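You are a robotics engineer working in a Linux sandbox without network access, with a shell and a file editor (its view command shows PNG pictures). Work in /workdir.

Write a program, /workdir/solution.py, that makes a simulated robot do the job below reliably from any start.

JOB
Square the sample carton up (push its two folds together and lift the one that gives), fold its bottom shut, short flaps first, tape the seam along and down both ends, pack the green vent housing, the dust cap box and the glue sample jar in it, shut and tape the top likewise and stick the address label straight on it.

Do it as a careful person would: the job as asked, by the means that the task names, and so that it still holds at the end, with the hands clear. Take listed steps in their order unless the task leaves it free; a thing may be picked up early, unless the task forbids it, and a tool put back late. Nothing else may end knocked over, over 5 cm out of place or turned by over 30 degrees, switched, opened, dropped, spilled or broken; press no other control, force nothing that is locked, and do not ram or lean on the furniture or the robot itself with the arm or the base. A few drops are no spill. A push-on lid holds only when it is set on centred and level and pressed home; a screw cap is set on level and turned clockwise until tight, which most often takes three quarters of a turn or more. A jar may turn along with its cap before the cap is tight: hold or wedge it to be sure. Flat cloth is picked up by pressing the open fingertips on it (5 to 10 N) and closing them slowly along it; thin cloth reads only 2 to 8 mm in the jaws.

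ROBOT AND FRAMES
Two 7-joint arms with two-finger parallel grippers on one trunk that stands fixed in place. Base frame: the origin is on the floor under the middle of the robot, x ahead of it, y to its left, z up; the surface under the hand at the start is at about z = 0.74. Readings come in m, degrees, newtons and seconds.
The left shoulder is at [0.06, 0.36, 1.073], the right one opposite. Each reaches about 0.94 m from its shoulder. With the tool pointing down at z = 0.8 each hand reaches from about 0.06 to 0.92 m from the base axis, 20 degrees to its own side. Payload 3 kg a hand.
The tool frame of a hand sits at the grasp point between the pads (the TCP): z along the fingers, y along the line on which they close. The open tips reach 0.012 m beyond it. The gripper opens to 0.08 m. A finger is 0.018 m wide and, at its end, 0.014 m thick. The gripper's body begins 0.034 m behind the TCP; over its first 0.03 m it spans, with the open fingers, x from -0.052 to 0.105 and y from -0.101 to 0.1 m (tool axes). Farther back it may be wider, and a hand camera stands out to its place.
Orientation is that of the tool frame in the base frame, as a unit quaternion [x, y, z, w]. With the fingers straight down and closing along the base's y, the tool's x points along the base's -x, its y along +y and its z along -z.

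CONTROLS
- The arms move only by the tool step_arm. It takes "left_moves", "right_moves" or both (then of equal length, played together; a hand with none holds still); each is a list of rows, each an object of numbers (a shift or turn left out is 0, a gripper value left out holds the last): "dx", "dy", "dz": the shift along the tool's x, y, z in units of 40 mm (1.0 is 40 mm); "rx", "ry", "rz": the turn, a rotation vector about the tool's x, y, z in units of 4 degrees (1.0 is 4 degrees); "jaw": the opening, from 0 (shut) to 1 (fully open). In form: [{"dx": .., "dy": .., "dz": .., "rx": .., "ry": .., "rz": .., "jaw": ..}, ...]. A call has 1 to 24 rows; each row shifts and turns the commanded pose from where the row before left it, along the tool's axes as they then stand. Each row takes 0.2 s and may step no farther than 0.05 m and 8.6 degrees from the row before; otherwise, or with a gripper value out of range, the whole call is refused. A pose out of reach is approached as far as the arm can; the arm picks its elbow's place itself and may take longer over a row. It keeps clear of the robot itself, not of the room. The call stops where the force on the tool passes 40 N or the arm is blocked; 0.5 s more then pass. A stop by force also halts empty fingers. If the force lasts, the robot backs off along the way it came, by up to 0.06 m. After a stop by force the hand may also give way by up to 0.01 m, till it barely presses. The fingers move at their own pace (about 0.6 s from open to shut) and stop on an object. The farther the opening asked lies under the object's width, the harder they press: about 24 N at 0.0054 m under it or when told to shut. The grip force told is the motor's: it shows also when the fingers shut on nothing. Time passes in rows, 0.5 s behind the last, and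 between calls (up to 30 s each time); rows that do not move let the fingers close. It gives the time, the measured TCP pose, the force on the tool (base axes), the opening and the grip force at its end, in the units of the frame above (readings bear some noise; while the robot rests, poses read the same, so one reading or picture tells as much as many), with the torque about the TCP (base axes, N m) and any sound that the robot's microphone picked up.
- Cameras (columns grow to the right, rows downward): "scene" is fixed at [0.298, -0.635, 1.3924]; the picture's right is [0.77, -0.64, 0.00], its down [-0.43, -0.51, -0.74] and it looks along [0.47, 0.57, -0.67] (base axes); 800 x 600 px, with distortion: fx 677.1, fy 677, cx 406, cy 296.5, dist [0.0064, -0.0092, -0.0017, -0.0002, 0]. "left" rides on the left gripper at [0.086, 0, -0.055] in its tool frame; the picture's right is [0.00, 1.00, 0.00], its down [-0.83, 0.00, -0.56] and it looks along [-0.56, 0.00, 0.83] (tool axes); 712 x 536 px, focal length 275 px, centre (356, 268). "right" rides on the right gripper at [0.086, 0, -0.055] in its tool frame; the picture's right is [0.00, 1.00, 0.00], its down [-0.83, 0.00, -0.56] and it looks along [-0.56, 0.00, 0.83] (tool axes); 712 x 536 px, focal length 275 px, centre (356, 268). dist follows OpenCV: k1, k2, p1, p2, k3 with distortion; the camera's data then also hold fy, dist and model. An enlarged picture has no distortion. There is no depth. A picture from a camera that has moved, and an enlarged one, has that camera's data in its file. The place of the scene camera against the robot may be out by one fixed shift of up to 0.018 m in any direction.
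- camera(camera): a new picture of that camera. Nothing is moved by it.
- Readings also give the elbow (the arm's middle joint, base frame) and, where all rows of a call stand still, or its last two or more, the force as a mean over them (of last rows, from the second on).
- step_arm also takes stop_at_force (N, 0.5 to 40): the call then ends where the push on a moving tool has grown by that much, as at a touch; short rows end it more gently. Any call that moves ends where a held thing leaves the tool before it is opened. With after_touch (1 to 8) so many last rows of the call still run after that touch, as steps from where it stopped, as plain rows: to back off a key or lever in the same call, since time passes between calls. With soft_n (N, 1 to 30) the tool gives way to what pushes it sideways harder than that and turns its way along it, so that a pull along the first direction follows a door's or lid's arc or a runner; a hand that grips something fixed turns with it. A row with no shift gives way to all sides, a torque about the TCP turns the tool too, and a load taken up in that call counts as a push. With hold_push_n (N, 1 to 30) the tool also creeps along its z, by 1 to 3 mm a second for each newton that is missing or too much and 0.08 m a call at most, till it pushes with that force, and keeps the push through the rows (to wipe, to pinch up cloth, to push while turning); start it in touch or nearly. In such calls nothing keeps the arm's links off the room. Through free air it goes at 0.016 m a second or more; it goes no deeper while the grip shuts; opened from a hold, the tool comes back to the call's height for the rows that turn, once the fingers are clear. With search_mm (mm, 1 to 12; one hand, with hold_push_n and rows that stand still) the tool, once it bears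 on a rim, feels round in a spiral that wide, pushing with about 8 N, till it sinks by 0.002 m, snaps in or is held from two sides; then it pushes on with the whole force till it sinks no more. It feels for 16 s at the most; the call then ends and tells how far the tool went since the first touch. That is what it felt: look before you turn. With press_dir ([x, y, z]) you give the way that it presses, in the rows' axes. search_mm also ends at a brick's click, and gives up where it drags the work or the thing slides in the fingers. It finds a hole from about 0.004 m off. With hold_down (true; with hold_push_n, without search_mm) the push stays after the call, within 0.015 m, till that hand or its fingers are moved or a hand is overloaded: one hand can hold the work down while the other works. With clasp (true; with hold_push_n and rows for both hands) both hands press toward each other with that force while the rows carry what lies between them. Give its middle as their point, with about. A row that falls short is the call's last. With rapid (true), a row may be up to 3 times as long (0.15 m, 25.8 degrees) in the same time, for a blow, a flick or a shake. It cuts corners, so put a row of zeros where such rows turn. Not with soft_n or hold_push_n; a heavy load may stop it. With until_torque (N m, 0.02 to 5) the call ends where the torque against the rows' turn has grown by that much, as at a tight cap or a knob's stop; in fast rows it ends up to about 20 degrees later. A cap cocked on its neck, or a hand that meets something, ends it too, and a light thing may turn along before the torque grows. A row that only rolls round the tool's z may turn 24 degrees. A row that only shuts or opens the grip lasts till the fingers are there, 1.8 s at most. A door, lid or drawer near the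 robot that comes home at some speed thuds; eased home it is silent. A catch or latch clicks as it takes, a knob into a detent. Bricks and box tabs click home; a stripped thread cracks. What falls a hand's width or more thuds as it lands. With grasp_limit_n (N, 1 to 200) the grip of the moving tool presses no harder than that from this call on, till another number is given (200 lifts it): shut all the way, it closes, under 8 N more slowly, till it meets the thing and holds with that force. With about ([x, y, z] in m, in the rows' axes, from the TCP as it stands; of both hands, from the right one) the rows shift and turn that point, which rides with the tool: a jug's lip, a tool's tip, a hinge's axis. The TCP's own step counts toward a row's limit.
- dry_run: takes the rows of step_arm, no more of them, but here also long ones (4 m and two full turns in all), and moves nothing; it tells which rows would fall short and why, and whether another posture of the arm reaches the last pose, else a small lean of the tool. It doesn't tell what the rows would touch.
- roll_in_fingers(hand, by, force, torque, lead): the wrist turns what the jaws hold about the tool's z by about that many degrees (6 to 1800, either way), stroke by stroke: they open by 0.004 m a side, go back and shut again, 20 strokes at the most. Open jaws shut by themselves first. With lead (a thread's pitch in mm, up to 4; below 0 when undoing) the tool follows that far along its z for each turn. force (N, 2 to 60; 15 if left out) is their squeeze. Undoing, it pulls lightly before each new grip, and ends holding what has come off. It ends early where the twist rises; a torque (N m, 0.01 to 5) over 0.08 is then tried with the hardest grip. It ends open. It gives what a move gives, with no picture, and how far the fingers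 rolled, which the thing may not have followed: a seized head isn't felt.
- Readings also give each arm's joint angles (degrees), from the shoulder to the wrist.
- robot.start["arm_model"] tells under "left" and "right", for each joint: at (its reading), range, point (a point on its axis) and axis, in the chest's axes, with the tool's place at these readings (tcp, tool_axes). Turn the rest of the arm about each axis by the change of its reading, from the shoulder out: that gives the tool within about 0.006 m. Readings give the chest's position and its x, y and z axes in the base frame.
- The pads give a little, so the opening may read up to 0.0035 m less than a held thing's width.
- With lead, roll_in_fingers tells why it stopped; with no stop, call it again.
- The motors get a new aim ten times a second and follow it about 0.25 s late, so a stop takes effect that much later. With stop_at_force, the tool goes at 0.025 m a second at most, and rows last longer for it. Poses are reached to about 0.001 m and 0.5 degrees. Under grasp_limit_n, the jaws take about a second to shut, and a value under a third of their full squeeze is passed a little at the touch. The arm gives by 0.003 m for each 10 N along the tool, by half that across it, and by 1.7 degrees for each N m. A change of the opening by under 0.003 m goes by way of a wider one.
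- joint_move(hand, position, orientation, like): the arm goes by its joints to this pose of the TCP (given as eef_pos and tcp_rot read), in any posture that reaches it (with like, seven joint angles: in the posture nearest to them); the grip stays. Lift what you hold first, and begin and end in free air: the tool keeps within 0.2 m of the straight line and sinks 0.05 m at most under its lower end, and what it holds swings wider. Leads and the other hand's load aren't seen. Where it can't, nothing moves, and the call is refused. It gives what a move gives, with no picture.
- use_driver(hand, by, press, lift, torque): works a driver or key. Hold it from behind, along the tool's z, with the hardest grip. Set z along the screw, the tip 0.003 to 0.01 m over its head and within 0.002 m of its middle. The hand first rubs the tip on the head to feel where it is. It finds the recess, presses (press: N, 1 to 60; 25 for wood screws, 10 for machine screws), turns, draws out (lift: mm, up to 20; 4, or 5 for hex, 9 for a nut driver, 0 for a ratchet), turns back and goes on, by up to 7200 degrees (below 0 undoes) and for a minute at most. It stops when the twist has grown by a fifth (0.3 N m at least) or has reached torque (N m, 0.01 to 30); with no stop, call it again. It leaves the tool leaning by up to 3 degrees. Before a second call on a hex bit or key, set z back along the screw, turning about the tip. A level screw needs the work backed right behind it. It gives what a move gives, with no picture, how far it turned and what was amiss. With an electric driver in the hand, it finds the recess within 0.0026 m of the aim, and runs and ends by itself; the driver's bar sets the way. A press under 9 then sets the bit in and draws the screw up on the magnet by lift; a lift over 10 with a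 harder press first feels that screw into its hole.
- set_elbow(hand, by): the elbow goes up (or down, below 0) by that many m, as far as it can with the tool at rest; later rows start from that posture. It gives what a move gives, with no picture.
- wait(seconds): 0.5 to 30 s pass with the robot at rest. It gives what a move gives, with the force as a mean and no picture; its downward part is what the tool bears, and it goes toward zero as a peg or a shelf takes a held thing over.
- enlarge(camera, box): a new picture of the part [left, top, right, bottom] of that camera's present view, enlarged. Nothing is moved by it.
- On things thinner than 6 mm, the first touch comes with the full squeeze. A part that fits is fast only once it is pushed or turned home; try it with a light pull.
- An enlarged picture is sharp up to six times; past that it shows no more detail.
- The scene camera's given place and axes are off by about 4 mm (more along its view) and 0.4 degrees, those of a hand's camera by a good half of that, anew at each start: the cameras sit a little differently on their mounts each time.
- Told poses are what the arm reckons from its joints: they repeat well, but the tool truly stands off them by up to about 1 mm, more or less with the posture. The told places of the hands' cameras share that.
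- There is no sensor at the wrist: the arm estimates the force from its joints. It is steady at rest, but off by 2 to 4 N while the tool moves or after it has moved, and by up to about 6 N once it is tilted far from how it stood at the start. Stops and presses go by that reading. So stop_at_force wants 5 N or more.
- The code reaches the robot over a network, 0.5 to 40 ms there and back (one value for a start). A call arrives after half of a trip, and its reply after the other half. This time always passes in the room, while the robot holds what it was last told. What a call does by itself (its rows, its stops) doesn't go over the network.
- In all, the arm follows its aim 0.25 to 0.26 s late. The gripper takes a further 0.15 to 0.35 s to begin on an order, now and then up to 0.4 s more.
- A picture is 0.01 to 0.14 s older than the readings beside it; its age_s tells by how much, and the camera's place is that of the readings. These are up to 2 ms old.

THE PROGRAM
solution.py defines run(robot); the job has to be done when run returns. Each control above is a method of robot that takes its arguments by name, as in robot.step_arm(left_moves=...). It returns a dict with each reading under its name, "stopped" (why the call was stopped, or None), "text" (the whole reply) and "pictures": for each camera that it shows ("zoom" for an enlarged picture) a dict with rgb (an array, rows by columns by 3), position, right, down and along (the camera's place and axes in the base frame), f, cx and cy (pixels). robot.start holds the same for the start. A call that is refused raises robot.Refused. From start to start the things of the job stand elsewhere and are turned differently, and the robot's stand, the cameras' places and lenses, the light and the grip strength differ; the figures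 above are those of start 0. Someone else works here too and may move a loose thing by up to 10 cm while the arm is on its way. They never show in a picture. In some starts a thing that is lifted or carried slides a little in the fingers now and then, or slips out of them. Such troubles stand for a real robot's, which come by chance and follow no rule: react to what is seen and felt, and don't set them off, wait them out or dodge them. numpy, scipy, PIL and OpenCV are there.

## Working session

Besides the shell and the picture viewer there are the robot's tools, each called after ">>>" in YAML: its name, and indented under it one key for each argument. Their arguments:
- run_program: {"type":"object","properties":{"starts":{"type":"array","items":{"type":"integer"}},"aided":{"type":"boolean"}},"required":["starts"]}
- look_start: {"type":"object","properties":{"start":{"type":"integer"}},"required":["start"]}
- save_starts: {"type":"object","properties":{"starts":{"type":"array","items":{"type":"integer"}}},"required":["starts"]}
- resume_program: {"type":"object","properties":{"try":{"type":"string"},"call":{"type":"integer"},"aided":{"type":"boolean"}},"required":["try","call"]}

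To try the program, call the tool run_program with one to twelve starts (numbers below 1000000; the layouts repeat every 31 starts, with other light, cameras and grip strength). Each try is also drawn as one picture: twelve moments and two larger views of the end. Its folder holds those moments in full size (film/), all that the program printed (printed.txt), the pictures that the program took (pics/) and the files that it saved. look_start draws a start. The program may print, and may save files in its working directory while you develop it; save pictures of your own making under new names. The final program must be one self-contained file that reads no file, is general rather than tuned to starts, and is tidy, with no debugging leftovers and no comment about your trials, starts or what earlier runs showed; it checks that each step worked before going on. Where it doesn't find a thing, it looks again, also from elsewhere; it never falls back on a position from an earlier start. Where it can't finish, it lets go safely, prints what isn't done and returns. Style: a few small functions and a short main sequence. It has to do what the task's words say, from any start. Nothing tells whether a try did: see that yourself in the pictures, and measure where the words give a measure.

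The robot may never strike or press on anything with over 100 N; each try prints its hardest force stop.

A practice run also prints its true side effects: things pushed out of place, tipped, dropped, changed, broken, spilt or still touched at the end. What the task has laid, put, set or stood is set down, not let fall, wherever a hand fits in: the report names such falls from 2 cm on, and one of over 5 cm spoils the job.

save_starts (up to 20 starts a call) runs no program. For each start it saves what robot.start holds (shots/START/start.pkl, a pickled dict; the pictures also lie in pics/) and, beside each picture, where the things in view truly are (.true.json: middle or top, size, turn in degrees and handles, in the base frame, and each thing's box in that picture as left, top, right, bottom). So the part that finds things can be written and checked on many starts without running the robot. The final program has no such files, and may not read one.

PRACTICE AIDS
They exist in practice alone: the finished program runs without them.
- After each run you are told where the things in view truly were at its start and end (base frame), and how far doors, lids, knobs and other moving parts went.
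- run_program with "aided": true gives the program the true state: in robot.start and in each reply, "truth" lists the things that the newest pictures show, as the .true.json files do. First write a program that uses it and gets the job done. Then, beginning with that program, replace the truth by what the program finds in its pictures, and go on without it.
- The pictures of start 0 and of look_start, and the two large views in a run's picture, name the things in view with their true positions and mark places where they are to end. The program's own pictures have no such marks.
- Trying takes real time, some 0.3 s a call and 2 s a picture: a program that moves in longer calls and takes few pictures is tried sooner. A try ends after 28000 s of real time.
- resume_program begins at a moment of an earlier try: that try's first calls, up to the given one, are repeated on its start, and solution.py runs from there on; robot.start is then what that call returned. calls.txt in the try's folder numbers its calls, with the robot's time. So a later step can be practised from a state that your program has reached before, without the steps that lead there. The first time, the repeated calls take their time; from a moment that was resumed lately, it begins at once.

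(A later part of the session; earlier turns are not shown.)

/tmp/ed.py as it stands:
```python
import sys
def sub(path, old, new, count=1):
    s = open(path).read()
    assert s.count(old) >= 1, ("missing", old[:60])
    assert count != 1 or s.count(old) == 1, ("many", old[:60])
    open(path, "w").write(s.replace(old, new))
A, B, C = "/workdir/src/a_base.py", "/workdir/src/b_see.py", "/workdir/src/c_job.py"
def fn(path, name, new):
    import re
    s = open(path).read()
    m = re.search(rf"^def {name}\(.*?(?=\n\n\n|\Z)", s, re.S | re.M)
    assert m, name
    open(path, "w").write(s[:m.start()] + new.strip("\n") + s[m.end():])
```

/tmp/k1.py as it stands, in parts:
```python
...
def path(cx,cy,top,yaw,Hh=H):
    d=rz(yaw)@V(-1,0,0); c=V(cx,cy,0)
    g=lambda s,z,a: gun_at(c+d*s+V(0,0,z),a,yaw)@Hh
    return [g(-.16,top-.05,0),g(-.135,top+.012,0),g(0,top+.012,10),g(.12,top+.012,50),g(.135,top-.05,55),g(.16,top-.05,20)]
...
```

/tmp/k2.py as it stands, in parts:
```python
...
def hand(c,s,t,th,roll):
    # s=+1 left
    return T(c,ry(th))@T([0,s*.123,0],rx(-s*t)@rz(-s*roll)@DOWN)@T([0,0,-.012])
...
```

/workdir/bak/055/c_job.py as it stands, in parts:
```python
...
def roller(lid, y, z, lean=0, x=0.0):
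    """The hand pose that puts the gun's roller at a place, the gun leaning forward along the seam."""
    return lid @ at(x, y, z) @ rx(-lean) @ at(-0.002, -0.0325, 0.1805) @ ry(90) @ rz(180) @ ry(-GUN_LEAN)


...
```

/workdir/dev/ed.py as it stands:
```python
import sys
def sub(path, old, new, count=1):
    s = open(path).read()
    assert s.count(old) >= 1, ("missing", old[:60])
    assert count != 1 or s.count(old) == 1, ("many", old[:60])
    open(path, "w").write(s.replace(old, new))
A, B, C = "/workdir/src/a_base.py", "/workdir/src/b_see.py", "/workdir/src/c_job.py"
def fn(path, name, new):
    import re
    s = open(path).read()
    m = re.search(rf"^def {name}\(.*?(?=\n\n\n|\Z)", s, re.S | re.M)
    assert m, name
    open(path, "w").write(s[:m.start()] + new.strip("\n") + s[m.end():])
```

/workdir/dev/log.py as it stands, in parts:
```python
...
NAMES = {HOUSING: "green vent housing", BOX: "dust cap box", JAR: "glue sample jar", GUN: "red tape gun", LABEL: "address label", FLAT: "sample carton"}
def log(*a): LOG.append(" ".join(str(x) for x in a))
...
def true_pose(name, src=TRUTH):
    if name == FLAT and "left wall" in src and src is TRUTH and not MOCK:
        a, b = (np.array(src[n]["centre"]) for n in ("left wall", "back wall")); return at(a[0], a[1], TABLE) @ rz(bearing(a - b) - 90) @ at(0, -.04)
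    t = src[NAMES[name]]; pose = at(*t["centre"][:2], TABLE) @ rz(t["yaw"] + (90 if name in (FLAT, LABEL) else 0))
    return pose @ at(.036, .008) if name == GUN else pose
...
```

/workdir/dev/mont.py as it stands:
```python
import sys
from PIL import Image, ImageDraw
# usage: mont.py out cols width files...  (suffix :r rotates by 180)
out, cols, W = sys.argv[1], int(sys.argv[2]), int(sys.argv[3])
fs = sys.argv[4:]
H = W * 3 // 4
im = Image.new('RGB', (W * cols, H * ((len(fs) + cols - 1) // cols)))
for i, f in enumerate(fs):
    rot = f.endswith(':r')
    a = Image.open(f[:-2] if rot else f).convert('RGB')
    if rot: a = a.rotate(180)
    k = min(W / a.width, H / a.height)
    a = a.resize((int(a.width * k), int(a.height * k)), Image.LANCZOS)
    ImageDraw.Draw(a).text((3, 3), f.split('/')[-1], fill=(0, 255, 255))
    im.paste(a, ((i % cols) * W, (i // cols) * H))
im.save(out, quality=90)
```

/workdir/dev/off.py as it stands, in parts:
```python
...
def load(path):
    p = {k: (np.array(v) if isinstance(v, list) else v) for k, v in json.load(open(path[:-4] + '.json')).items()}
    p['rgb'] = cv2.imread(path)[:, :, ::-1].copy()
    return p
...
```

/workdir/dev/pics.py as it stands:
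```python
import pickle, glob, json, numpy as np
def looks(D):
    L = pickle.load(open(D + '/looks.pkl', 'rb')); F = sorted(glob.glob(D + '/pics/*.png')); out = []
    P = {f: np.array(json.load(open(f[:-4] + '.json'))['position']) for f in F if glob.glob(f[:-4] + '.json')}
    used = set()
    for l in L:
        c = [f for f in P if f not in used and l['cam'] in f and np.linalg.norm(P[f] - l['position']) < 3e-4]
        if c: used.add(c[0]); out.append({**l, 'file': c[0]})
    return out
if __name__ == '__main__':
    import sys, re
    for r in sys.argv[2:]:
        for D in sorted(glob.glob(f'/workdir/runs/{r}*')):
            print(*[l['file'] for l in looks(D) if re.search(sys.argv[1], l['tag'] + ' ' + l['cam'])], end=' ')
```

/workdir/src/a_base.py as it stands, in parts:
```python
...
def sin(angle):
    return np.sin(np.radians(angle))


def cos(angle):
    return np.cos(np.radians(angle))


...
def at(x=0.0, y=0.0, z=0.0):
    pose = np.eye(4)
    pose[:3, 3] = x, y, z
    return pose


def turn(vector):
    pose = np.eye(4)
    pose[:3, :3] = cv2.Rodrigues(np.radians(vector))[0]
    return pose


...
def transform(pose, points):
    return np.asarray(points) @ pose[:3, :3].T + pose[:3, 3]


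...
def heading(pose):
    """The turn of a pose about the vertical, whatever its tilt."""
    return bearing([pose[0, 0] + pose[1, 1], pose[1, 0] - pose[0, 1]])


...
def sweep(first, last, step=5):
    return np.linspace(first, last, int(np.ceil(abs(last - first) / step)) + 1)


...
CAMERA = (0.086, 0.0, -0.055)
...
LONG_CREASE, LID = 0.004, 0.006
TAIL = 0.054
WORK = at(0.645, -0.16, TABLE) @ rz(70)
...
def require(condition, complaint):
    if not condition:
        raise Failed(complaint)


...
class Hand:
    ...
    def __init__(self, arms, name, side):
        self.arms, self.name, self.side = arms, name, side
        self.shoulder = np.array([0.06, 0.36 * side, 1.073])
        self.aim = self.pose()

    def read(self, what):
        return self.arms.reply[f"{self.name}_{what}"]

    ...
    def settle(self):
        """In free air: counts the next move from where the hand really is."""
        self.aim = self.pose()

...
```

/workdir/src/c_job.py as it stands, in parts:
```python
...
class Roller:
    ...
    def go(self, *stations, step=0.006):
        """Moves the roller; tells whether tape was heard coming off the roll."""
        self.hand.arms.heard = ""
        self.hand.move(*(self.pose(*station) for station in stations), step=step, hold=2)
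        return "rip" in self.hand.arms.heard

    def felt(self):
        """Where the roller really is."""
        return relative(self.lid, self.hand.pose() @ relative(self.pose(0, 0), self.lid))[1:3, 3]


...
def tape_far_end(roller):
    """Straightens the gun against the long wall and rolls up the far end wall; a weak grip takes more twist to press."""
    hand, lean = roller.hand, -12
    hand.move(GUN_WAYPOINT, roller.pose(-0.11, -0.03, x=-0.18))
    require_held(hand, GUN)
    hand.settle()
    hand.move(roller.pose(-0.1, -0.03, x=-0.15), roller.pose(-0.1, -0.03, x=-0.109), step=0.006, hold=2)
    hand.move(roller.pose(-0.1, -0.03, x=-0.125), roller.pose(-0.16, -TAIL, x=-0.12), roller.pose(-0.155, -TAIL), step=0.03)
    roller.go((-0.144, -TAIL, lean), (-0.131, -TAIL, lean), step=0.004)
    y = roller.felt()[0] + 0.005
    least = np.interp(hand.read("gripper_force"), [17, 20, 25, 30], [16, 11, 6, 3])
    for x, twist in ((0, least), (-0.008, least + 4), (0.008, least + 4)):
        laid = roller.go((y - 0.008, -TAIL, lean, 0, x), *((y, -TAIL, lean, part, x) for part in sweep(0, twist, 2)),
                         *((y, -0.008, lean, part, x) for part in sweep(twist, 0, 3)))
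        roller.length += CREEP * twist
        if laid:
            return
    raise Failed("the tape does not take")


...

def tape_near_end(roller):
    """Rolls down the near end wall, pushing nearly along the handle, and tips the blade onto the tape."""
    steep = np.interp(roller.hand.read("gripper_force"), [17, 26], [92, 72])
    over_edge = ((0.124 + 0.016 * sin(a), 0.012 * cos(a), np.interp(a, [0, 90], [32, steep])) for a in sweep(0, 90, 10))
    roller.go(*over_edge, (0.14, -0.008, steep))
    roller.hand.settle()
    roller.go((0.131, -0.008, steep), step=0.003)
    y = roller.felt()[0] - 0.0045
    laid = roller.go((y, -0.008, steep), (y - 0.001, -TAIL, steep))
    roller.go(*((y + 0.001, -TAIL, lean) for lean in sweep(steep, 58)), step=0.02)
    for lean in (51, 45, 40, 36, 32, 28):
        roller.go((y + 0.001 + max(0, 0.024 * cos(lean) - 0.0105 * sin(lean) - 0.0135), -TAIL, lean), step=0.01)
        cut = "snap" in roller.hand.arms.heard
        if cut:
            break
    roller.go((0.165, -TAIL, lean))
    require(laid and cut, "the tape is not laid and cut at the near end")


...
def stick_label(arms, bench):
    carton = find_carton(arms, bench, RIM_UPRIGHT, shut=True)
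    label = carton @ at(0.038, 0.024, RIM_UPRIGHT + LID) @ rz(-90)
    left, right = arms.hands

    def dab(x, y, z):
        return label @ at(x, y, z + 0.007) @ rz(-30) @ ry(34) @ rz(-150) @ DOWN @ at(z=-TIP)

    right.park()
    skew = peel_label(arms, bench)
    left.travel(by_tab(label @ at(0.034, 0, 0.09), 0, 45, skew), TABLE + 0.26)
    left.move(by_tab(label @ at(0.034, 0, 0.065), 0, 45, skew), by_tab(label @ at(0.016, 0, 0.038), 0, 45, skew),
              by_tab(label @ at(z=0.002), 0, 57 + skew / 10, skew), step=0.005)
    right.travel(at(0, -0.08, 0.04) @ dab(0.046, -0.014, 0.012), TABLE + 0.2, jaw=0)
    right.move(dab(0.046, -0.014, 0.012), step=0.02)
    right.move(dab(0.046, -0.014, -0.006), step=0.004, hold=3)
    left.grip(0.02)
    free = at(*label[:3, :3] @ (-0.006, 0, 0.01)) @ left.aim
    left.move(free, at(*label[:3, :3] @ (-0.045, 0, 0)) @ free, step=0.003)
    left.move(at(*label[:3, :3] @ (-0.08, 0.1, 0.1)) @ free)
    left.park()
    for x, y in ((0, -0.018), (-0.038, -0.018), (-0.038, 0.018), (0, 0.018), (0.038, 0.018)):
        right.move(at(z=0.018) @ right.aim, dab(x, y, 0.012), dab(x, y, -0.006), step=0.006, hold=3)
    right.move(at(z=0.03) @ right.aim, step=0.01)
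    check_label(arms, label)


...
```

```bash
cd /workdir && for r in 055_start43 056_start43 057_start47 057_start51; do echo "-- $r"; grep -B3 -A1 "snap" runs/$r/log.txt | sed -E 's/ q\([^)]*\)//g; s/\| c.*//; s/<[a-z_]*//' | cut -c1-100; done; sed -n '/^def tape_near_end/,/^def tape_seam/p' runs/057_start47/solution.py
```

```text
-- 055_start43
#228 543s run_tape R[388,-67,910] e-2,2,1 F0,4,-3 o22.1 
#229 545s run_tape R[405,-74,928] e-2,2,1 F-1,5,-4 o22.1 
#230 546s run_tape R[421,-80,943] e-2,1,1 F1,3,-4 o22.1 
   ! 231 run_tape heard: snap
#231 548s run_tape R[434,-84,951] e-2,1,1 F0,4,-4 o22.1 
-- 056_start43
#221 515s tape_far_end R[797,-218,969] e1,-1,1 F7,1,-4 o22.1 
   felt [-134.2  -57.5] M [-0.31, -0.65, 0.21] grip 25.5
#222 517s tape_far_end R[794,-217,969] e1,-1,1 F8,0,-5 o22.3 
   ! 223 roll_out heard: snap, rip, rip
#223 520s roll_out R[794,-217,1017] e1,-1,0 F6,2,-4 o22.3 
--
#234 556s roll_out R[389,-70,904] e-2,0,-1 F0,5,-2 o22.3 
#235 558s tape_near_end R[406,-76,923] e-2,-1,-1 F0,4,-4 o22.3 
#236 559s tape_near_end R[424,-82,937] e-1,0,-1 F0,4,-3 o22.3 
   ! 237 tape_near_end heard: snap
#237 560s tape_near_end R[436,-86,947] e-2,0,1 F-2,5,-2 o22.3 
-- 057_start47
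#118 287s roll_out R[391,-69,984] e-1,1,-1 F-7,2,-2 o22.3 
#119 289s tape_near_end R[408,-76,1002] e-1,0,0 F-7,1,-5 o22.3 
#120 290s tape_near_end R[424,-82,1016] e-1,0,0 F-4,2,-4 o22.3 
   ! 121 tape_near_end heard: snap
#121 292s tape_near_end R[436,-86,1025] e-2,1,0 F-11,4,1 o22.3 
--
#244 564s tape_far_end R[798,-219,968] e1,-2,1 F2,0,-4 o22.1 
   felt [-135.9  -57.9] M [-0.31, -0.96, 0.01] grip 30.6
#245 565s tape_far_end R[797,-218,968] e2,-2,1 F2,-1,-4 o22.1 
   ! 246 roll_out heard: snap, rip, rip
#246 568s roll_out R[796,-218,1016] e1,-1,0 F1,-2,-4 o22.1 
--
   ! 256 tape_near_end heard: rip
#256 602s tape_near_end R[389,-69,950] e-2,0,-1 F-9,3,-3 o22.1 
   felt [133.6 -15. ] M [0.08, 0.72, -0.29] grip 30.6
   ! 257 roll_out heard: rip, snap, rip
#257 604s roll_out R[390,-70,905] e-2,0,-1 F-7,3,-2 o22.1 
#258 606s tape_near_end R[407,-76,924] e-2,0,0 F-7,3,-4 o22.1 
#259 608s tape_near_end R[370,-62,924] e0,0,0 F-3,1,-3 o22.1 
#260 611s tape_seam L[630,35,996] e0,0,-1 F0,-1,-2 o79.7 
   ! 261 tape_seam heard: snap
#261 614s tape_seam R[520,-309,1066] e1,-1,1 F-4,-1,-3 o21.8 
-- 057_start51
#114 272s roll_out R[391,-71,984] e-1,-1,0 F-4,3,-3 o23.0 
#115 273s tape_near_end R[408,-77,1002] e-1,0,0 F-4,4,-4 o23.0 
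#116 275s tape_near_end R[425,-83,1017] e0,-1,0 F-4,3,-4 o23.0 
   ! 117 tape_near_end heard: snap
#117 276s tape_near_end R[436,-86,1026] e-3,1,0 F-11,6,0 o23.0 
def tape_near_end(hand, lid):
    over_edge = (roller(lid, 0.124 + 0.016 * sin(a), 0.012 * cos(a), 40 + a / 4.5) for a in sweep(0, 90, 15))
    roll_out(hand, *over_edge, roller(lid, 0.14, -0.012, 60))
    hand.settle()
    hand.move(roller(lid, 0.13, -0.012, 60), step=0.003, hold=2)
    y = felt(hand, lid)[0] - 0.005
    laid = roll_out(hand, roller(lid, y, -0.012, 60), roller(lid, y, -TAIL, 60))
    for lean in (52, 45, 40, 36, 32, 28):
        hand.move(roller(lid, y + max(0, 0.024 * cos(lean) - 0.0105 * sin(lean) - 0.0135), -TAIL, lean), step=0.008, hold=2)
        if "snap" in hand.arms.heard:
            break
    hand.move(roller(lid, 0.17, -TAIL, lean), step=0.006)
    require(laid and "snap" in hand.arms.heard, "the tape is not laid and cut at the near end")


def tape_seam(arms, bench, rim):
```

```bash
cd /workdir && python3 - <<'E'
exec(open('/workdir/dev/ed.py').read())
sub(A,"TAIL = 0.054","TAIL = 0.046")
sub(C,"x=-0.109)","x=-0.112)")
fn(C,"tape_near_end",'''def tape_near_end(roller):
    """Rolls down the near end wall, pushing nearly along the handle, and tips the blade onto the tape."""
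    steep = np.interp(roller.hand.read("gripper_force"), [17, 26], [92, 74])
    over_edge = ((0.124 + 0.016 * sin(a), 0.012 * cos(a), np.interp(a, [0, 90], [32, steep])) for a in sweep(0, 90, 10))
    roller.go(*over_edge, (0.14, -0.008, steep))
    roller.hand.settle()
    roller.go((0.131, -0.008, steep), step=0.003)
    y = roller.felt()[0] - 0.004
    require(roller.go((y, -0.008, steep), (y - 0.001, 0.003 - TAIL, steep)), "no tape is laid on the near end")
    for lean in (60, 50, 44, 40, 36, 33, 30):
        roller.go(*((y, 0.003 - TAIL, part, np.interp(part, [40, 65], [5, 0])) for part in sweep(steep, lean)), step=0.015)
        steep, cut = lean, "snap" in roller.hand.arms.heard
        if cut:
            break
    roller.go((y + 0.005, -TAIL, lean), (0.165, -TAIL, lean))
    require(cut, "the tape is not cut")
''')
E
./rs 063_start45 4 9 aid
```

```text
runs/063_start45 call 66
```

>>> resume_program:
  try: "063_start45"
  call: 66
  aided: true

```text
start 45: the program ran to its end; ended at 262 s after 35 calls; force stops 0; side effects: lab carton back bottom is still touched; lab gun is still touched; picture: runs/069_start45/film.png
truly, at the start (base frame, m): sample carton middle [0.664, -0.089, 0.742], turned -83.0 degrees; green vent housing middle [0.681, 0.118, 0.755], turned 88.0 degrees; sample carton inside top [0.619, -0.095, 0.823], turned -83.0 degrees; dust cap box middle [0.737, 0.254, 0.758], turned -112.0 degrees; glue sample jar middle [0.632, 0.301, 0.762], turned 67.0 degrees; address label middle [0.86, 0.194, 0.815], turned -66.0 degrees; sample carton back bottom flap middle [0.593, -0.259, 0.751], turned to 0.0 degrees (shut 90.0, open 0.0); sample carton back wall middle [0.683, -0.248, 0.751], turned to 178.0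 degrees (shut 90.0, open 0.0); sample carton right bottom flap middle [0.602, -0.299, 0.745], turned to -0.0 degrees (shut 90.0, open 0.0); sample carton front bottom flap middle [0.573, -0.101, 0.742], turned to 0.0 degrees (shut 90.0, open 0.0); sample carton right wall middle [0.689, -0.288, 0.745], turned to 2.0 degrees (shut 90.0, open 0.0); sample carton left bottom flap middle [0.572, -0.06, 0.748], turned to 0.0 degrees (shut 90.0, open 0.0); sample carton left wall middle [0.659, -0.049, 0.748], turned to 2.0 degrees (shut 90.0, open 0.0); sample carton back top flap middle [0.774, -0.237, 0.751], turned to 0.0 degrees (shut 90.0, open 0.0); sample carton right top flap middle [0.775, -0.277, 0.745], turned to -0.0 degrees (shut 90.0, open 0.0); sample carton front top flap middle [0.754, -0.078, 0.742], turned to 0.0 degrees (shut 90.0, open 0.0)
truly, at the end (base frame, m): sample carton middle [0.616, -0.238, 0.871], turned -19.0 degrees; green vent housing middle [0.603, 0.192, 0.755], turned 90.0 degrees; sample carton inside top [0.643, -0.161, 0.916], turned -19.0 degrees; glue sample jar middle [0.632, 0.301, 0.762], turned 67.0 degrees; sample carton back bottom flap middle [0.66, -0.123, 0.922], turned to 90.3 degrees (shut 90.0, open 0.0); red tape gun middle [0.461, -0.095, 1.024], turned -22.0 degrees; sample carton back wall middle [0.674, -0.085, 0.871], turned to 91.4 degrees (shut 90.0, open 0.0); sample carton left bottom flap middle [0.568, -0.136, 0.918], turned to 90.0 degrees (shut 90.0, open 0.0); sample carton front bottom flap middle [0.629, -0.2, 0.922], turned to 90.2 degrees (shut 90.0, open 0.0); sample carton left wall middle [0.53, -0.121, 0.871], turned to 88.6 degrees (shut 90.0, open 0.0); sample carton right bottom flap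 middle [0.722, -0.188, 0.918], turned to 90.0 degrees (shut 90.0, open 0.0); sample carton back top flap middle [0.674, -0.085, 0.78], turned to 0.0 degrees (shut 90.0, open 0.0); sample carton right wall middle [0.76, -0.202, 0.871], turned to 88.6 degrees (shut 90.0, open 0.0); sample carton left top flap middle [0.53, -0.121, 0.784], turned to 0.0 degrees (shut 90.0, open 0.0); sample carton front top flap middle [0.616, -0.237, 0.78], turned to 1.6 degrees (shut 90.0, open 0.0); sample carton right top flap middle [0.76, -0.202, 0.784], turned to -0.0 degrees (shut 90.0, open 0.0)
truly, parts that move: sample carton back bottom flap turns from 90 (shut) to 0 (open) degrees: 0 at the start, 0 to 90.3 on the way, 90.3 at the end; sample carton back wall turns from 90 (shut) to 0 (open) degrees: 178 at the start, 91.3 to 178 on the way, 91.4 at the end; sample carton right bottom flap turns from 90 (shut) to 0 (open) degrees: -0 at the start, -0 to 90 on the way, 90 at the end; sample carton front bottom flap turns from 90 (shut) to 0 (open) degrees: 0 at the start, 0 to 90.3 on the way, 90.2 at the end; sample carton right wall turns from 90 (shut) to 0 (open) degrees: 2 at the start, 2 to 88.6 on the way, 88.6 at the end; sample carton left bottom flap turns from 90 (shut) to 0 (open) degrees: 0 at the start, 0 to 90 on the way, 90 at the end; sample carton left wall turns from 90 (shut) to 0 (open) degrees: 2 at the start, 2 to 88.7 on the way, 88.6 at the end; sample carton back top flap turns from 90 (shut) to 0 (open) degrees: 0 at the start, -0.3 to 0.8 on the way, 0 at the end
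Stopped: the tape is not cut. Not done: tape the bottom, turn the carton over, pack the goods, fold the top, tape the top, stick the label on.
```

```bash
cd /workdir && grep -h "tape_far\|tape_near\|FAIL\|  label\|  in \|carton off" runs/069_start45/log.txt | sed -E 's/ q\([^)]*\)//g; s/\| c.*//; s/<[a-z_]*//; s/ R\[[^]]*\]//; s/ len.*//' | cut -c1-130; python3 dev/mont.py v/m.jpg 3 480 $(python3 dev/pics.py "check_tape|check_label" 069) 2>/dev/null
```

```text
#76 189s tape_far_end e2,-1,0 F-2,-1,-2 o22.1 
#77 193s tape_far_end e0,0,-1 F-4,-1,-1 o22.1 
#78 195s tape_far_end e0,0,-1 F-3,0,-2 o22.1 
#79 198s tape_far_end e1,-1,0 F1,-1,-2 o22.1 aim -131.0,-46.0 felt [-134.7  -47.2] rot -0.93
   ! 80 tape_far_end heard: rip, rip
#80 203s tape_far_end e0,1,-1 F-1,-1,-1 o22.6 aim -129.7,-8.0 felt [-129.3   -9.6] rot -0.09
#91 245s tape_near_end e-1,-2,-1 F-2,-1,-1 o22.1 aim 140.0,-8.0 felt [140.7 -10.1] rot 0.43
   ! 92 tape_near_end heard: rip
#92 247s tape_near_end e-2,1,0 F-9,3,-1 o22.4 aim 131.0,-8.0 felt [133.7  -9.5] rot 0.30
   ! 93 tape_near_end heard: rip
#93 249s tape_near_end e-2,0,-1 F-7,2,1 o22.9 aim 128.7,-43.0 felt [131.4 -45.2] rot 0.41
#94 252s tape_near_end e-1,-1,0 F-1,0,-4 o23.1 aim 129.7,-43.0 felt [131.  -43.7] rot -0.62
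#95 254s tape_near_end e0,0,1 F-1,0,-1 o23.1 aim 129.7,-43.0 felt [136.6 -47.6] rot -0.37
#96 256s tape_near_end e-1,-1,0 F-2,0,-2 o22.9 aim 129.7,-43.0 felt [140.3 -49.2] rot -0.43
#97 257s tape_near_end e0,0,0 F-2,-1,-2 o22.9 aim 129.7,-43.0 felt [142.5 -49.2] rot -0.63
#98 258s tape_near_end e-1,0,1 F-2,-1,-1 o22.9 aim 129.7,-43.0 felt [144.6 -48.1] rot -0.17
#99 259s tape_near_end e-1,0,0 F-3,0,-2 o22.9 aim 129.7,-43.0 felt [144.7 -47.8] rot -0.46
#100 260s tape_near_end e-1,0,1 F-1,0,-1 o22.9 aim 129.7,-43.0 felt [144.7 -46.9] rot -0.40
#101 262s tape_near_end e0,1,1 F-1,-2,0 o22.9 aim 165.0,-46.0 felt [164.9 -45.2] rot -0.21
FAILED ['tape_seam', 'tape_near_end', 'require'] the tape is not cut
```

```bash
cd /workdir && python3 - <<'E'
exec(open('/workdir/dev/ed.py').read())
sub(C,"np.interp(part, [40, 65], [5, 0])","np.interp(part, [45, 70], [-4, 0])")
E
cat > tl <<'E'
#!/bin/bash
# tl REGEX : short log lines of the last run (env D)
cd /workdir; D=${D:-$(ls -d runs/* | tail -1)}
grep -hE "$1" $D/log.txt | sed -E 's/ q\([^)]*\)//g; s/\| c?.*//; s/<[a-z_]*//; s/ [RL]\[[^]]*\]//; s/ len.*//; s/ \{.*//' | cut -c1-${W:-150}
E
chmod +x tl; ./rs 063_start45 4 9 aid
```

```text
runs/063_start45 call 66
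```

>>> resume_program:
  try: "063_start45"
  call: 66
  aided: true

```text
start 45: the program ran to its end; ended at 712 s after 229 calls; force stops 0; side effects: none; picture: runs/070_start45/film.png
truly, at the start (base frame, m): sample carton middle [0.664, -0.089, 0.742], turned -83.0 degrees; green vent housing middle [0.681, 0.118, 0.755], turned 88.0 degrees; sample carton inside top [0.619, -0.095, 0.823], turned -83.0 degrees; dust cap box middle [0.737, 0.254, 0.758], turned -112.0 degrees; glue sample jar middle [0.632, 0.301, 0.762], turned 67.0 degrees; address label middle [0.86, 0.194, 0.815], turned -66.0 degrees; sample carton back bottom flap middle [0.593, -0.259, 0.751], turned to 0.0 degrees (shut 90.0, open 0.0); sample carton back wall middle [0.683, -0.248, 0.751], turned to 178.0 degrees (shut 90.0, open 0.0); sample carton right bottom flap middle [0.602, -0.299, 0.745], turned to -0.0 degrees (shut 90.0, open 0.0); sample carton front bottom flap middle [0.573, -0.101, 0.742], turned to 0.0 degrees (shut 90.0, open 0.0); sample carton right wall middle [0.689, -0.288, 0.745], turned to 2.0 degrees (shut 90.0, open 0.0); sample carton left bottom flap middle [0.572, -0.06, 0.748], turned to 0.0 degrees (shut 90.0, open 0.0); sample carton left wall middle [0.659, -0.049, 0.748], turned to 2.0 degrees (shut 90.0, open 0.0); sample carton back top flap middle [0.774, -0.237, 0.751], turned to 0.0 degrees (shut 90.0, open 0.0); sample carton right top flap middle [0.775, -0.277, 0.745], turned to -0.0 degrees (shut 90.0, open 0.0); sample carton front top flap middle [0.754, -0.078, 0.742], turned to 0.0 degrees (shut 90.0, open 0.0)
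truly, at the end (base frame, m): sample carton middle [0.615, -0.236, 0.792], turned 160.0 degrees; address label middle [0.638, -0.117, 0.845], turned -111.0 degrees; sample carton front top flap middle [0.629, -0.198, 0.843], turned to 90.2 degrees (shut 90.0, open 0.0); red tape gun middle [0.832, -0.505, 0.769], turned 14.0 degrees
truly, parts that move: sample carton back bottom flap turns from 90 (shut) to 0 (open) degrees: 0 at the start, 0 to 90.3 on the way, 90 at the end; sample carton back wall turns from 90 (shut) to 0 (open) degrees: 178 at the start, 90.4 to 178 on the way, 90.4 at the end; sample carton right bottom flap turns from 90 (shut) to 0 (open) degrees: -0 at the start, -0 to 90 on the way, 89.8 at the end; sample carton front bottom flap turns from 90 (shut) to 0 (open) degrees: 0 at the start, 0 to 90.3 on the way, 90 at the end; sample carton right wall turns from 90 (shut) to 0 (open) degrees: 2 at the start, 2 to 89.6 on the way, 89.6 at the end; sample carton left bottom flap turns from 90 (shut) to 0 (open) degrees: 0 at the start, 0 to 90 on the way, 89.7 at the end; sample carton left wall turns from 90 (shut) to 0 (open) degrees: 2 at the start, 2 to 89.6 on the way, 89.6 at the end; sample carton back top flap turns from 90 (shut) to 0 (open) degrees: 0 at the start, -86.9 to 90.3 on the way, 90.3 at the end
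```

```bash
cd /workdir && ./tl "tape_far.*heard|tape_near|FAIL|  label|  in |carton off|flaps c"; python3 dev/mont.py v/m.jpg 3 480 $(python3 dev/pics.py "check_tape|check_label" 070) 2>/dev/null
```

```text
   ! 80 tape_far_end heard: rip, rip
#91 245s tape_near_end e-1,-2,0 F-1,-1,-1 o22.1 aim 140.0,-8.0 felt [140.3  -8.9] rot 0.24
   ! 92 tape_near_end heard: rip
#92 247s tape_near_end e-3,1,0 F-11,3,0 o22.1 aim 131.0,-8.0 felt [134.7  -9.2] rot 0.31
   ! 93 tape_near_end heard: rip
#93 249s tape_near_end e-3,1,1 F-10,2,1 o22.6 aim 129.7,-43.0 felt [132.9 -43.6] rot 0.31
#94 252s tape_near_end e-1,0,1 F-5,1,0 o22.6 aim 130.7,-43.0 felt [129.4 -39.7] rot 0.45
#95 253s tape_near_end e-1,0,0 F-2,-2,-1 o23.1 aim 130.7,-43.0 felt [124.4 -36.7] rot 0.24
#96 255s tape_near_end e-1,0,1 F-4,-1,-3 o23.4 aim 130.7,-43.0 felt [121.7 -35.3] rot 0.21
   ! 97 tape_near_end heard: snap
#97 256s tape_near_end e-1,1,0 F-4,0,-1 o23.4 aim 130.7,-43.0 felt [121.7 -36.7] rot 0.40
#98 258s tape_near_end e0,0,0 F-1,0,0 o23.4 aim 165.0,-46.0 felt [163.6 -45.8] rot -0.41
   carton off 0,0,0 0.6
   carton off 0,-1,0 0.4
   in [('vent housing', '-10,74,22', 0)]
   in [('vent housing', '-10,74,22', 0), ('dust cap box', '23,-7,22', 0)]
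   in [('vent housing', '-9,77,22', 0), ('dust cap box', '24,-6,22', 0), ('glue jar', '-49,7,26', 0)]
   carton off 0,-2,0 -0.7
   flaps c[616,-238,792 159 90] w89 b90,90,90,90 t91,84,-51,-50
   ! 237 tape_far_end heard: rip, snap, rip, snap, rip, snap, rip, snap
#248 603s tape_near_end e1,-1,0 F-3,0,-1 o22.1 aim 140.0,-8.0 felt [139.1  -8.3] rot 0.00
   ! 249 tape_near_end heard: rip
#249 605s tape_near_end e-3,1,0 F-9,0,0 o22.1 aim 131.0,-8.0 felt [134.1  -9.1] rot 0.26
   ! 250 tape_near_end heard: rip
#250 607s tape_near_end e-3,2,-1 F-10,3,-1 o22.4 aim 129.1,-43.0 felt [132.4 -45.2] rot 0.49
#251 609s tape_near_end e0,1,0 F-4,0,-2 o22.6 aim 130.1,-43.0 felt [128. -40.] rot 0.30
#252 611s tape_near_end e0,1,0 F-5,0,-2 o23.1 aim 130.1,-43.0 felt [123.6 -36.6] rot 0.31
#253 612s tape_near_end e0,1,0 F-3,0,-2 o23.4 aim 130.1,-43.0 felt [120.5 -35.4] rot 0.08
   ! 254 tape_near_end heard: snap
#254 614s tape_near_end e0,1,0 F-4,2,0 o23.4 aim 130.1,-43.0 felt [120.3 -36.9] rot 0.20
#255 616s tape_near_end e1,1,0 F-1,0,-1 o23.4 aim 165.0,-46.0 felt [164.7 -45.7] rot -0.11
   carton off -1,-2,0 -0.1
   label 1,1,0 -0.8563453042129083 [0.844, 0.845]
```

View /workdir/v/m.jpg

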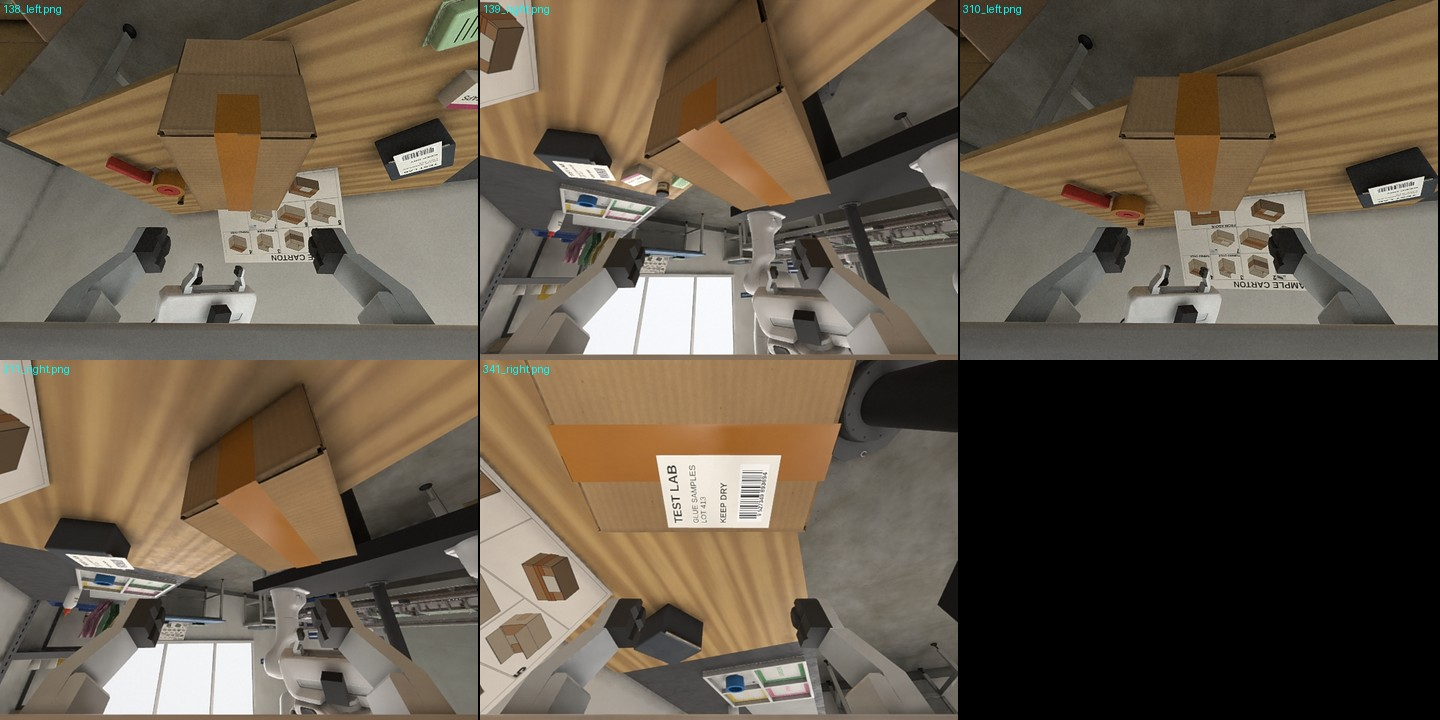

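```bash
cd /workdir && W=150 ./lg 233 241 | sed 's/| c.*//'
```

```text
#233 547s tape_far_end R[716,-380,993] e0,0,-2 F-2,0,-2 o22.1 
#234 550s tape_far_end R[730,-314,996] e0,-1,0 F-2,-2,-1 o22.1 
#235 553s tape_far_end R[821,-226,979] e1,0,-1 F-2,-1,-1 o22.1 
#236 556s tape_far_end R[834,-232,969] e1,-1,0 F2,-2,-3 o22.1 aim -131.0,-46.0 felt [-135.   -47.1] rot -0.78 len 180.5 g 20
   ! 237 tape_far_end heard: rip, snap, rip, snap, rip, snap, rip, snap
#237 561s tape_far_end R[832,-230,1006] e0,0,0 F1,-2,-3 o22.6 aim -130.0,-8.0 felt [-131.    -8.7] rot -0.17 len 180.5 g 20
   ! 238 tape_top heard: rip
#238 566s tape_top R[803,-220,1037] e0,0,5 F0,-1,9 o22.1 aim -110.0,8.0 felt [-108.7   13.8] rot 0.59 len 185.2 g 20
   ! 239 tape_top heard: rip, rip
#239 569s tape_top R[756,-203,1037] e1,0,3 F0,-1,7 o22.1 aim -60.0,9.0 felt [-59.5  12.5] rot 0.37 len 186.4 g 20
#240 570s tape_top L[585,-138,902] e0,0,-1 F-1,1,-2 
#241 574s hold_down L[629,-84,904] e-1,1,-1 F-1,0,-2 
```

```bash
cd /workdir && python3 - <<'E'
exec(open('/workdir/dev/ed.py').read())
sub(A,"TAIL = 0.046","TAIL = 0.042")
sub(C,"0.003 - TAIL","-TAIL",2)
sub(C,"at(0.038, 0.024, RIM","at(0.036, 0.024, RIM")
E
mkdir -p bak/070 && cp src/*.py dev/log.py dev/aid.py bak/070/
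python3 - <<'E'
import pickle, numpy as np, cv2
exec(open('/workdir/src/a_base.py').read())
np.set_printoptions(precision=4, suppress=True, linewidth=200)
tiles=[]
for n in range(31):
    s=pickle.load(open(f'/workdir/shots/{n}/start.pkl','rb'))
    for h in ('left','right'):
        p=s['pictures'][h]
        T=at(*s[h+'_eef_pos'])@turn(Rotation.from_quat(s[h+'_tcp_rot']).as_rotvec(degrees=True))
        if n<4: print(n,h,[k for k in p if k not in('rgb','position','right','down','along','f','cx','cy')],p['f'],p['cx'],p['cy'],transform(np.linalg.inv(T),p['position']),T[:3,:3].T@p['along'],s[h+'_opening'])
        if n<4: tiles.append(cv2.resize(p['rgb'][320:440,150:562],None,fx=1.7,fy=1.7,interpolation=cv2.INTER_CUBIC))
print({(pickle.load(open(f'/workdir/shots/{n}/start.pkl','rb'))['pictures']['left']['f']) for n in range(31)})
cv2.imwrite('/workdir/v/m.jpg',np.vstack([np.hstack(tiles[i:i+2]) for i in range(0,8,2)])[:,:,::-1])
E
```

```text
0 left ['age_s'] 274.7 356.0 268.0 [ 0.0847 -0.0003 -0.0545] [-0.5624  0.0009  0.8269] 0.0801
0 right ['age_s'] 274.7 356.0 268.0 [ 0.0851 -0.0004 -0.0548] [-0.5623  0.0007  0.8269] 0.0801
1 left ['age_s'] 274.7 356.0 268.0 [ 0.0853  0.0012 -0.0547] [-0.5624  0.0008  0.8269] 0.0801
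1 right ['age_s'] 274.7 356.0 268.0 [ 0.0852  0.0009 -0.0548] [-0.5616  0.001   0.8274] 0.0801
2 left ['age_s'] 274.7 356.0 268.0 [ 0.0847 -0.0006 -0.0548] [-0.5626  0.0012  0.8268] 0.08
2 right ['age_s'] 274.7 356.0 268.0 [ 0.0851 -0.0005 -0.0549] [-0.5623  0.0018  0.8271] 0.08
3 left ['age_s'] 274.7 356.0 268.0 [ 0.0854  0.001  -0.0547] [-0.5618  0.0013  0.8273] 0.0799
3 right ['age_s'] 274.7 356.0 268.0 [ 0.0856  0.0006 -0.0547] [-0.5625  0.0015  0.8268] 0.0799
{274.7}
```

View /workdir/v/m.jpg

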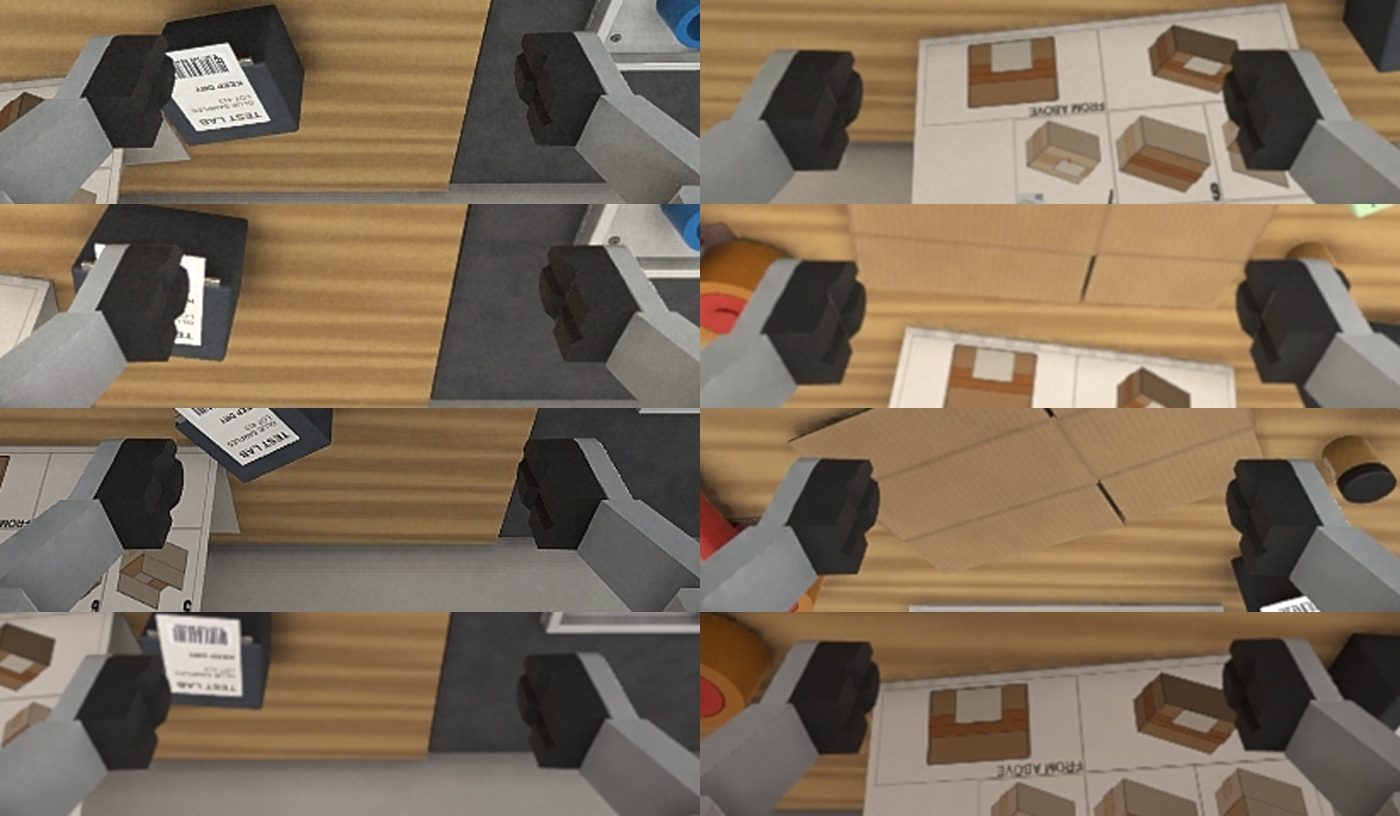

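```bash
cd /workdir && cat > src/b_see.py <<'E'
# Seeing

OWN_FINGERS = [[(x, side * y, z) for x, (y, z) in product((-0.014, 0.014), ((0.035, 0.016), (0.054, 0.016), (0.035, -0.04), (0.074, -0.04)))]
               for side in (-1, 1)]
PAD_BORDER = [(0.0088, 0.0482, 0.012), (0.0088, 0.0482, -0.006), (-0.0088, 0.0482, -0.006)]


class View:
    """A picture of a hand's camera, taken with open fingers."""

    def __init__(self, picture, hand):
        self.axes = np.array([picture[axis] for axis in ("right", "down", "along")])
        self.origin = transform(hand.pose(), hand.camera)
        self.focus, self.centre = picture["f"], np.array([picture["cx"], picture["cy"]]) - 0.5
        self.rgb = cv2.GaussianBlur(np.float32(picture["rgb"] * hand.gain), (0, 0), 0.7)
        self.free = np.zeros(self.rgb.shape[:2], np.float32)
        self.free[:-60] = 1
        for finger in OWN_FINGERS:
            cv2.fillConvexPoly(self.free, cv2.convexHull(np.int32(self.pixels(transform(hand.pose(), finger)))), 0)

    def pixels(self, points):
        seen = (points - self.origin) @ self.axes.T
        return np.float32(self.focus * seen[..., :2] / np.maximum(seen[..., 2:], 0.005) + self.centre)

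    def sample(self, image, points):
        """The image's values at a two-dimensional array of points."""
        return cv2.remap(image, self.pixels(points), None, cv2.INTER_LINEAR)


E
python3 - <<'E'
exec(open('/workdir/dev/ed.py').read())
sub(A,"""        self.aim = self.pose()

    def read(""","""        self.aim, self.camera, self.gain = self.pose(), CAMERA, 1.0

    def read(""")
E
cat > dev/vis.py <<'E'
# offline harness: exec this; gives looks(), view(look), Fake
import sys, json, glob, pickle, re, time
sys.path.insert(0, '/workdir/dev')
from pics import looks
for f in ('src/a_base.py', 'src/b_see.py', 'src/c_job.py', 'dev/log.py'): exec(open('/workdir/' + f).read())
def picture(path):
    p = {k: (np.array(v) if isinstance(v, list) else v) for k, v in json.load(open(path[:-4] + '.json')).items()}
    p['rgb'] = cv2.imread(path)[:, :, ::-1].copy(); return p
MOUNT = np.array([[0, 1, 0], [-.8269, 0, -.5623], [-.5623, 0, .8269]]); MOUNT /= np.linalg.norm(MOUNT, axis=1)[:, None]
class Fake:
    def __init__(s): s.camera, s.gain = CAMERA, 1.0
    def set(s, p):
        s.p = p; T = np.eye(4); T[:3, :3] = np.array([p[k] for k in ('right', 'down', 'along')]).T @ MOUNT
        T[:3, 3] = p['position'] - T[:3, :3] @ (.0852, 0, -.0547); s.T = T; return s
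    def pose(s): return s.T
    def look(s): return View(s.p, s)
HANDS = {}
def view(l):
    D = l['file'].split('/pics')[0]; key = (D.split('start')[-1], l['cam'])
    if key not in HANDS:
        first = next(k for E in sorted(glob.glob(f'/workdir/runs/*_start{key[0]}')) if glob.glob(E + '/looks.pkl') for k in looks(E) if k['cam'] == l['cam'] and k['call'] < 5)
        HANDS[key] = Fake().set(picture(first['file'])); calibrate(HANDS[key])
    return HANDS[key].set(picture(l['file'])).look()
def all_looks(rx_, runs='0[4-9]*'):
    return [l for D in sorted(glob.glob(f'/workdir/runs/{runs}')) if glob.glob(D + '/looks.pkl') for l in looks(D) if re.search(rx_, l['tag'] + ' ' + l['cam'])]
def tag(l): return l['file'].split('runs/')[1].replace('/pics', '').replace('_start', 's')[:-4]
def sheet(tiles, cols, path='/workdir/v/m.jpg'):
    tiles = [np.uint8(np.clip(t, 0, 255)) for t in tiles]; tiles += [tiles[0] * 0] * (-len(tiles) % cols)
    cv2.imwrite(path, np.vstack([np.hstack(tiles[i:i + cols]) for i in range(0, len(tiles), cols)])[:, :, ::-1], [1, 90])
def ortho(v, pose, x0, x1, y0, y1, res, image=None):
    X, Y = np.meshgrid(np.arange(x0, x1 - 1e-9, res), np.arange(y1, y0 + 1e-9, -res))
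    return v.sample(v.rgb if image is None else image, transform(pose, np.stack([X, Y, 0 * X], -1)))
E
python3 - <<'E'
exec(open('/workdir/dev/vis.py').read())
from scipy.optimize import minimize
# 2-D fit of the pad border on all start pictures
base=np.array([(112,36),(83,99),(112,147)])/1.7+(150,320)
P=[pickle.load(open(f'/workdir/shots/{n}/start.pkl','rb'))['pictures'][h] for n in range(31) for h in('left','right')]
def pts(c):
    t=np.linspace(.12,.88,8)[:,None]; Q=[];N=[]
    for a,b in zip(c,c[1:]):
        Q.append(a+(b-a)*t); d=(b-a)/np.linalg.norm(b-a); N.append(np.tile([-d[1],d[0]],(8,1)))
    return np.vstack(Q),np.vstack(N)
def score(g,c,p,k):
    Q,N=pts(c); Q=Q-(355.5,380); Q=np.vstack([Q,Q*(-1,1)])*(1+p[2]/150)+(355.5+p[0],380+p[1]); N=np.vstack([N,N*(-1,1)])
    s=lambda X: ndimage.map_coordinates(g,X.T[::-1],order=1)
    return np.tanh((s(Q+N*k)-s(Q-N*k))/100).mean()
G=[np.float32(p['rgb'].min(2)) for p in P]; c=base+(0,4); R=[]
for g in G:
    b=cv2.GaussianBlur(g,(0,0),2); p=max(product(range(-15,16,3),range(-15,16,3),range(-15,16,3)),key=lambda p:score(b,c,p,4))
    R.append(np.array(p,float))
G=[cv2.GaussianBlur(g,(0,0),1) for g in G]
for it in range(2):
    R=[minimize(lambda p:-score(g,c,p,1.5),p,method='Nelder-Mead',options=dict(initial_simplex=p+np.vstack([np.zeros(3),np.eye(3)]),xatol=.02)).x for g,p in zip(G,R)]
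    c=minimize(lambda x:-sum(score(g,x.reshape(3,2),p,1.5) for g,p in zip(G[::3],R[::3]))+.002*((x-c.ravel())**2).sum(),c.ravel(),method='Powell').x.reshape(3,2)
R=np.array(R); print(R.mean(0),R.std(0),abs(R).max(0),min(score(g,c,p,1.5) for g,p in zip(G,R)))
m=R.mean(0); c=(c-(355.5,380))*(1+m[2]/150)+(355.5,380+m[1]); print(c)
o=np.array([.0852,0,-.0547]); out=[]
for i,(u,v) in enumerate(c):
    d=MOUNT.T@[(u-355.5)/274.7,(v-267.5)/274.7,1]; t=(.0088-o[0])/d[0] if i<2 else (out[1][2]-o[2])/d[2]; out.append(o+t*d)
print(np.array(out))
for n in NAMES:
    A=[]
    for i in range(31):
        T={t['name']:t for f in glob.glob(f'/workdir/shots/{i}/pics/*.true.json') for t in (lambda j:j if isinstance(j,list) else j.get('things',[]))(json.load(open(f)))}
        if NAMES[n] in T: p=true_pose(n,T); A.append([*p[:2,3],heading(p)])
    print(n,len(A),np.min(A,0),np.max(A,0))
E
```

```text
[-0.1487  0.171   1.9644] [4.545  5.8481 4.7081] [12.4772 12.9253 11.8762] 0.4784279
[[215.3411 345.2783]
 [196.3098 380.7977]
 [213.4135 410.931 ]]
[[ 0.0088 -0.0489  0.0094]
 [ 0.0088 -0.049  -0.0044]
 [-0.0086 -0.0488 -0.0044]]
vent housing 31 [   0.57    -0.129 -174.   ] [  0.757   0.231 168.   ]
dust cap box 31 [   0.622   -0.077 -166.   ] [  0.864   0.298 162.   ]
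glue jar 31 [   0.586   -0.133 -156.   ] [  0.888   0.301 180.   ]
tape gun 2 [ 0.8377 -0.5864 -7.    ] [ 0.8473 -0.4971 13.    ]
label 31 [  0.766  -0.04  -31.   ] [ 0.915  0.195 33.   ]
flat carton 30 [  0.657  -0.34  -24.   ] [ 0.743 -0.089 34.   ]
```

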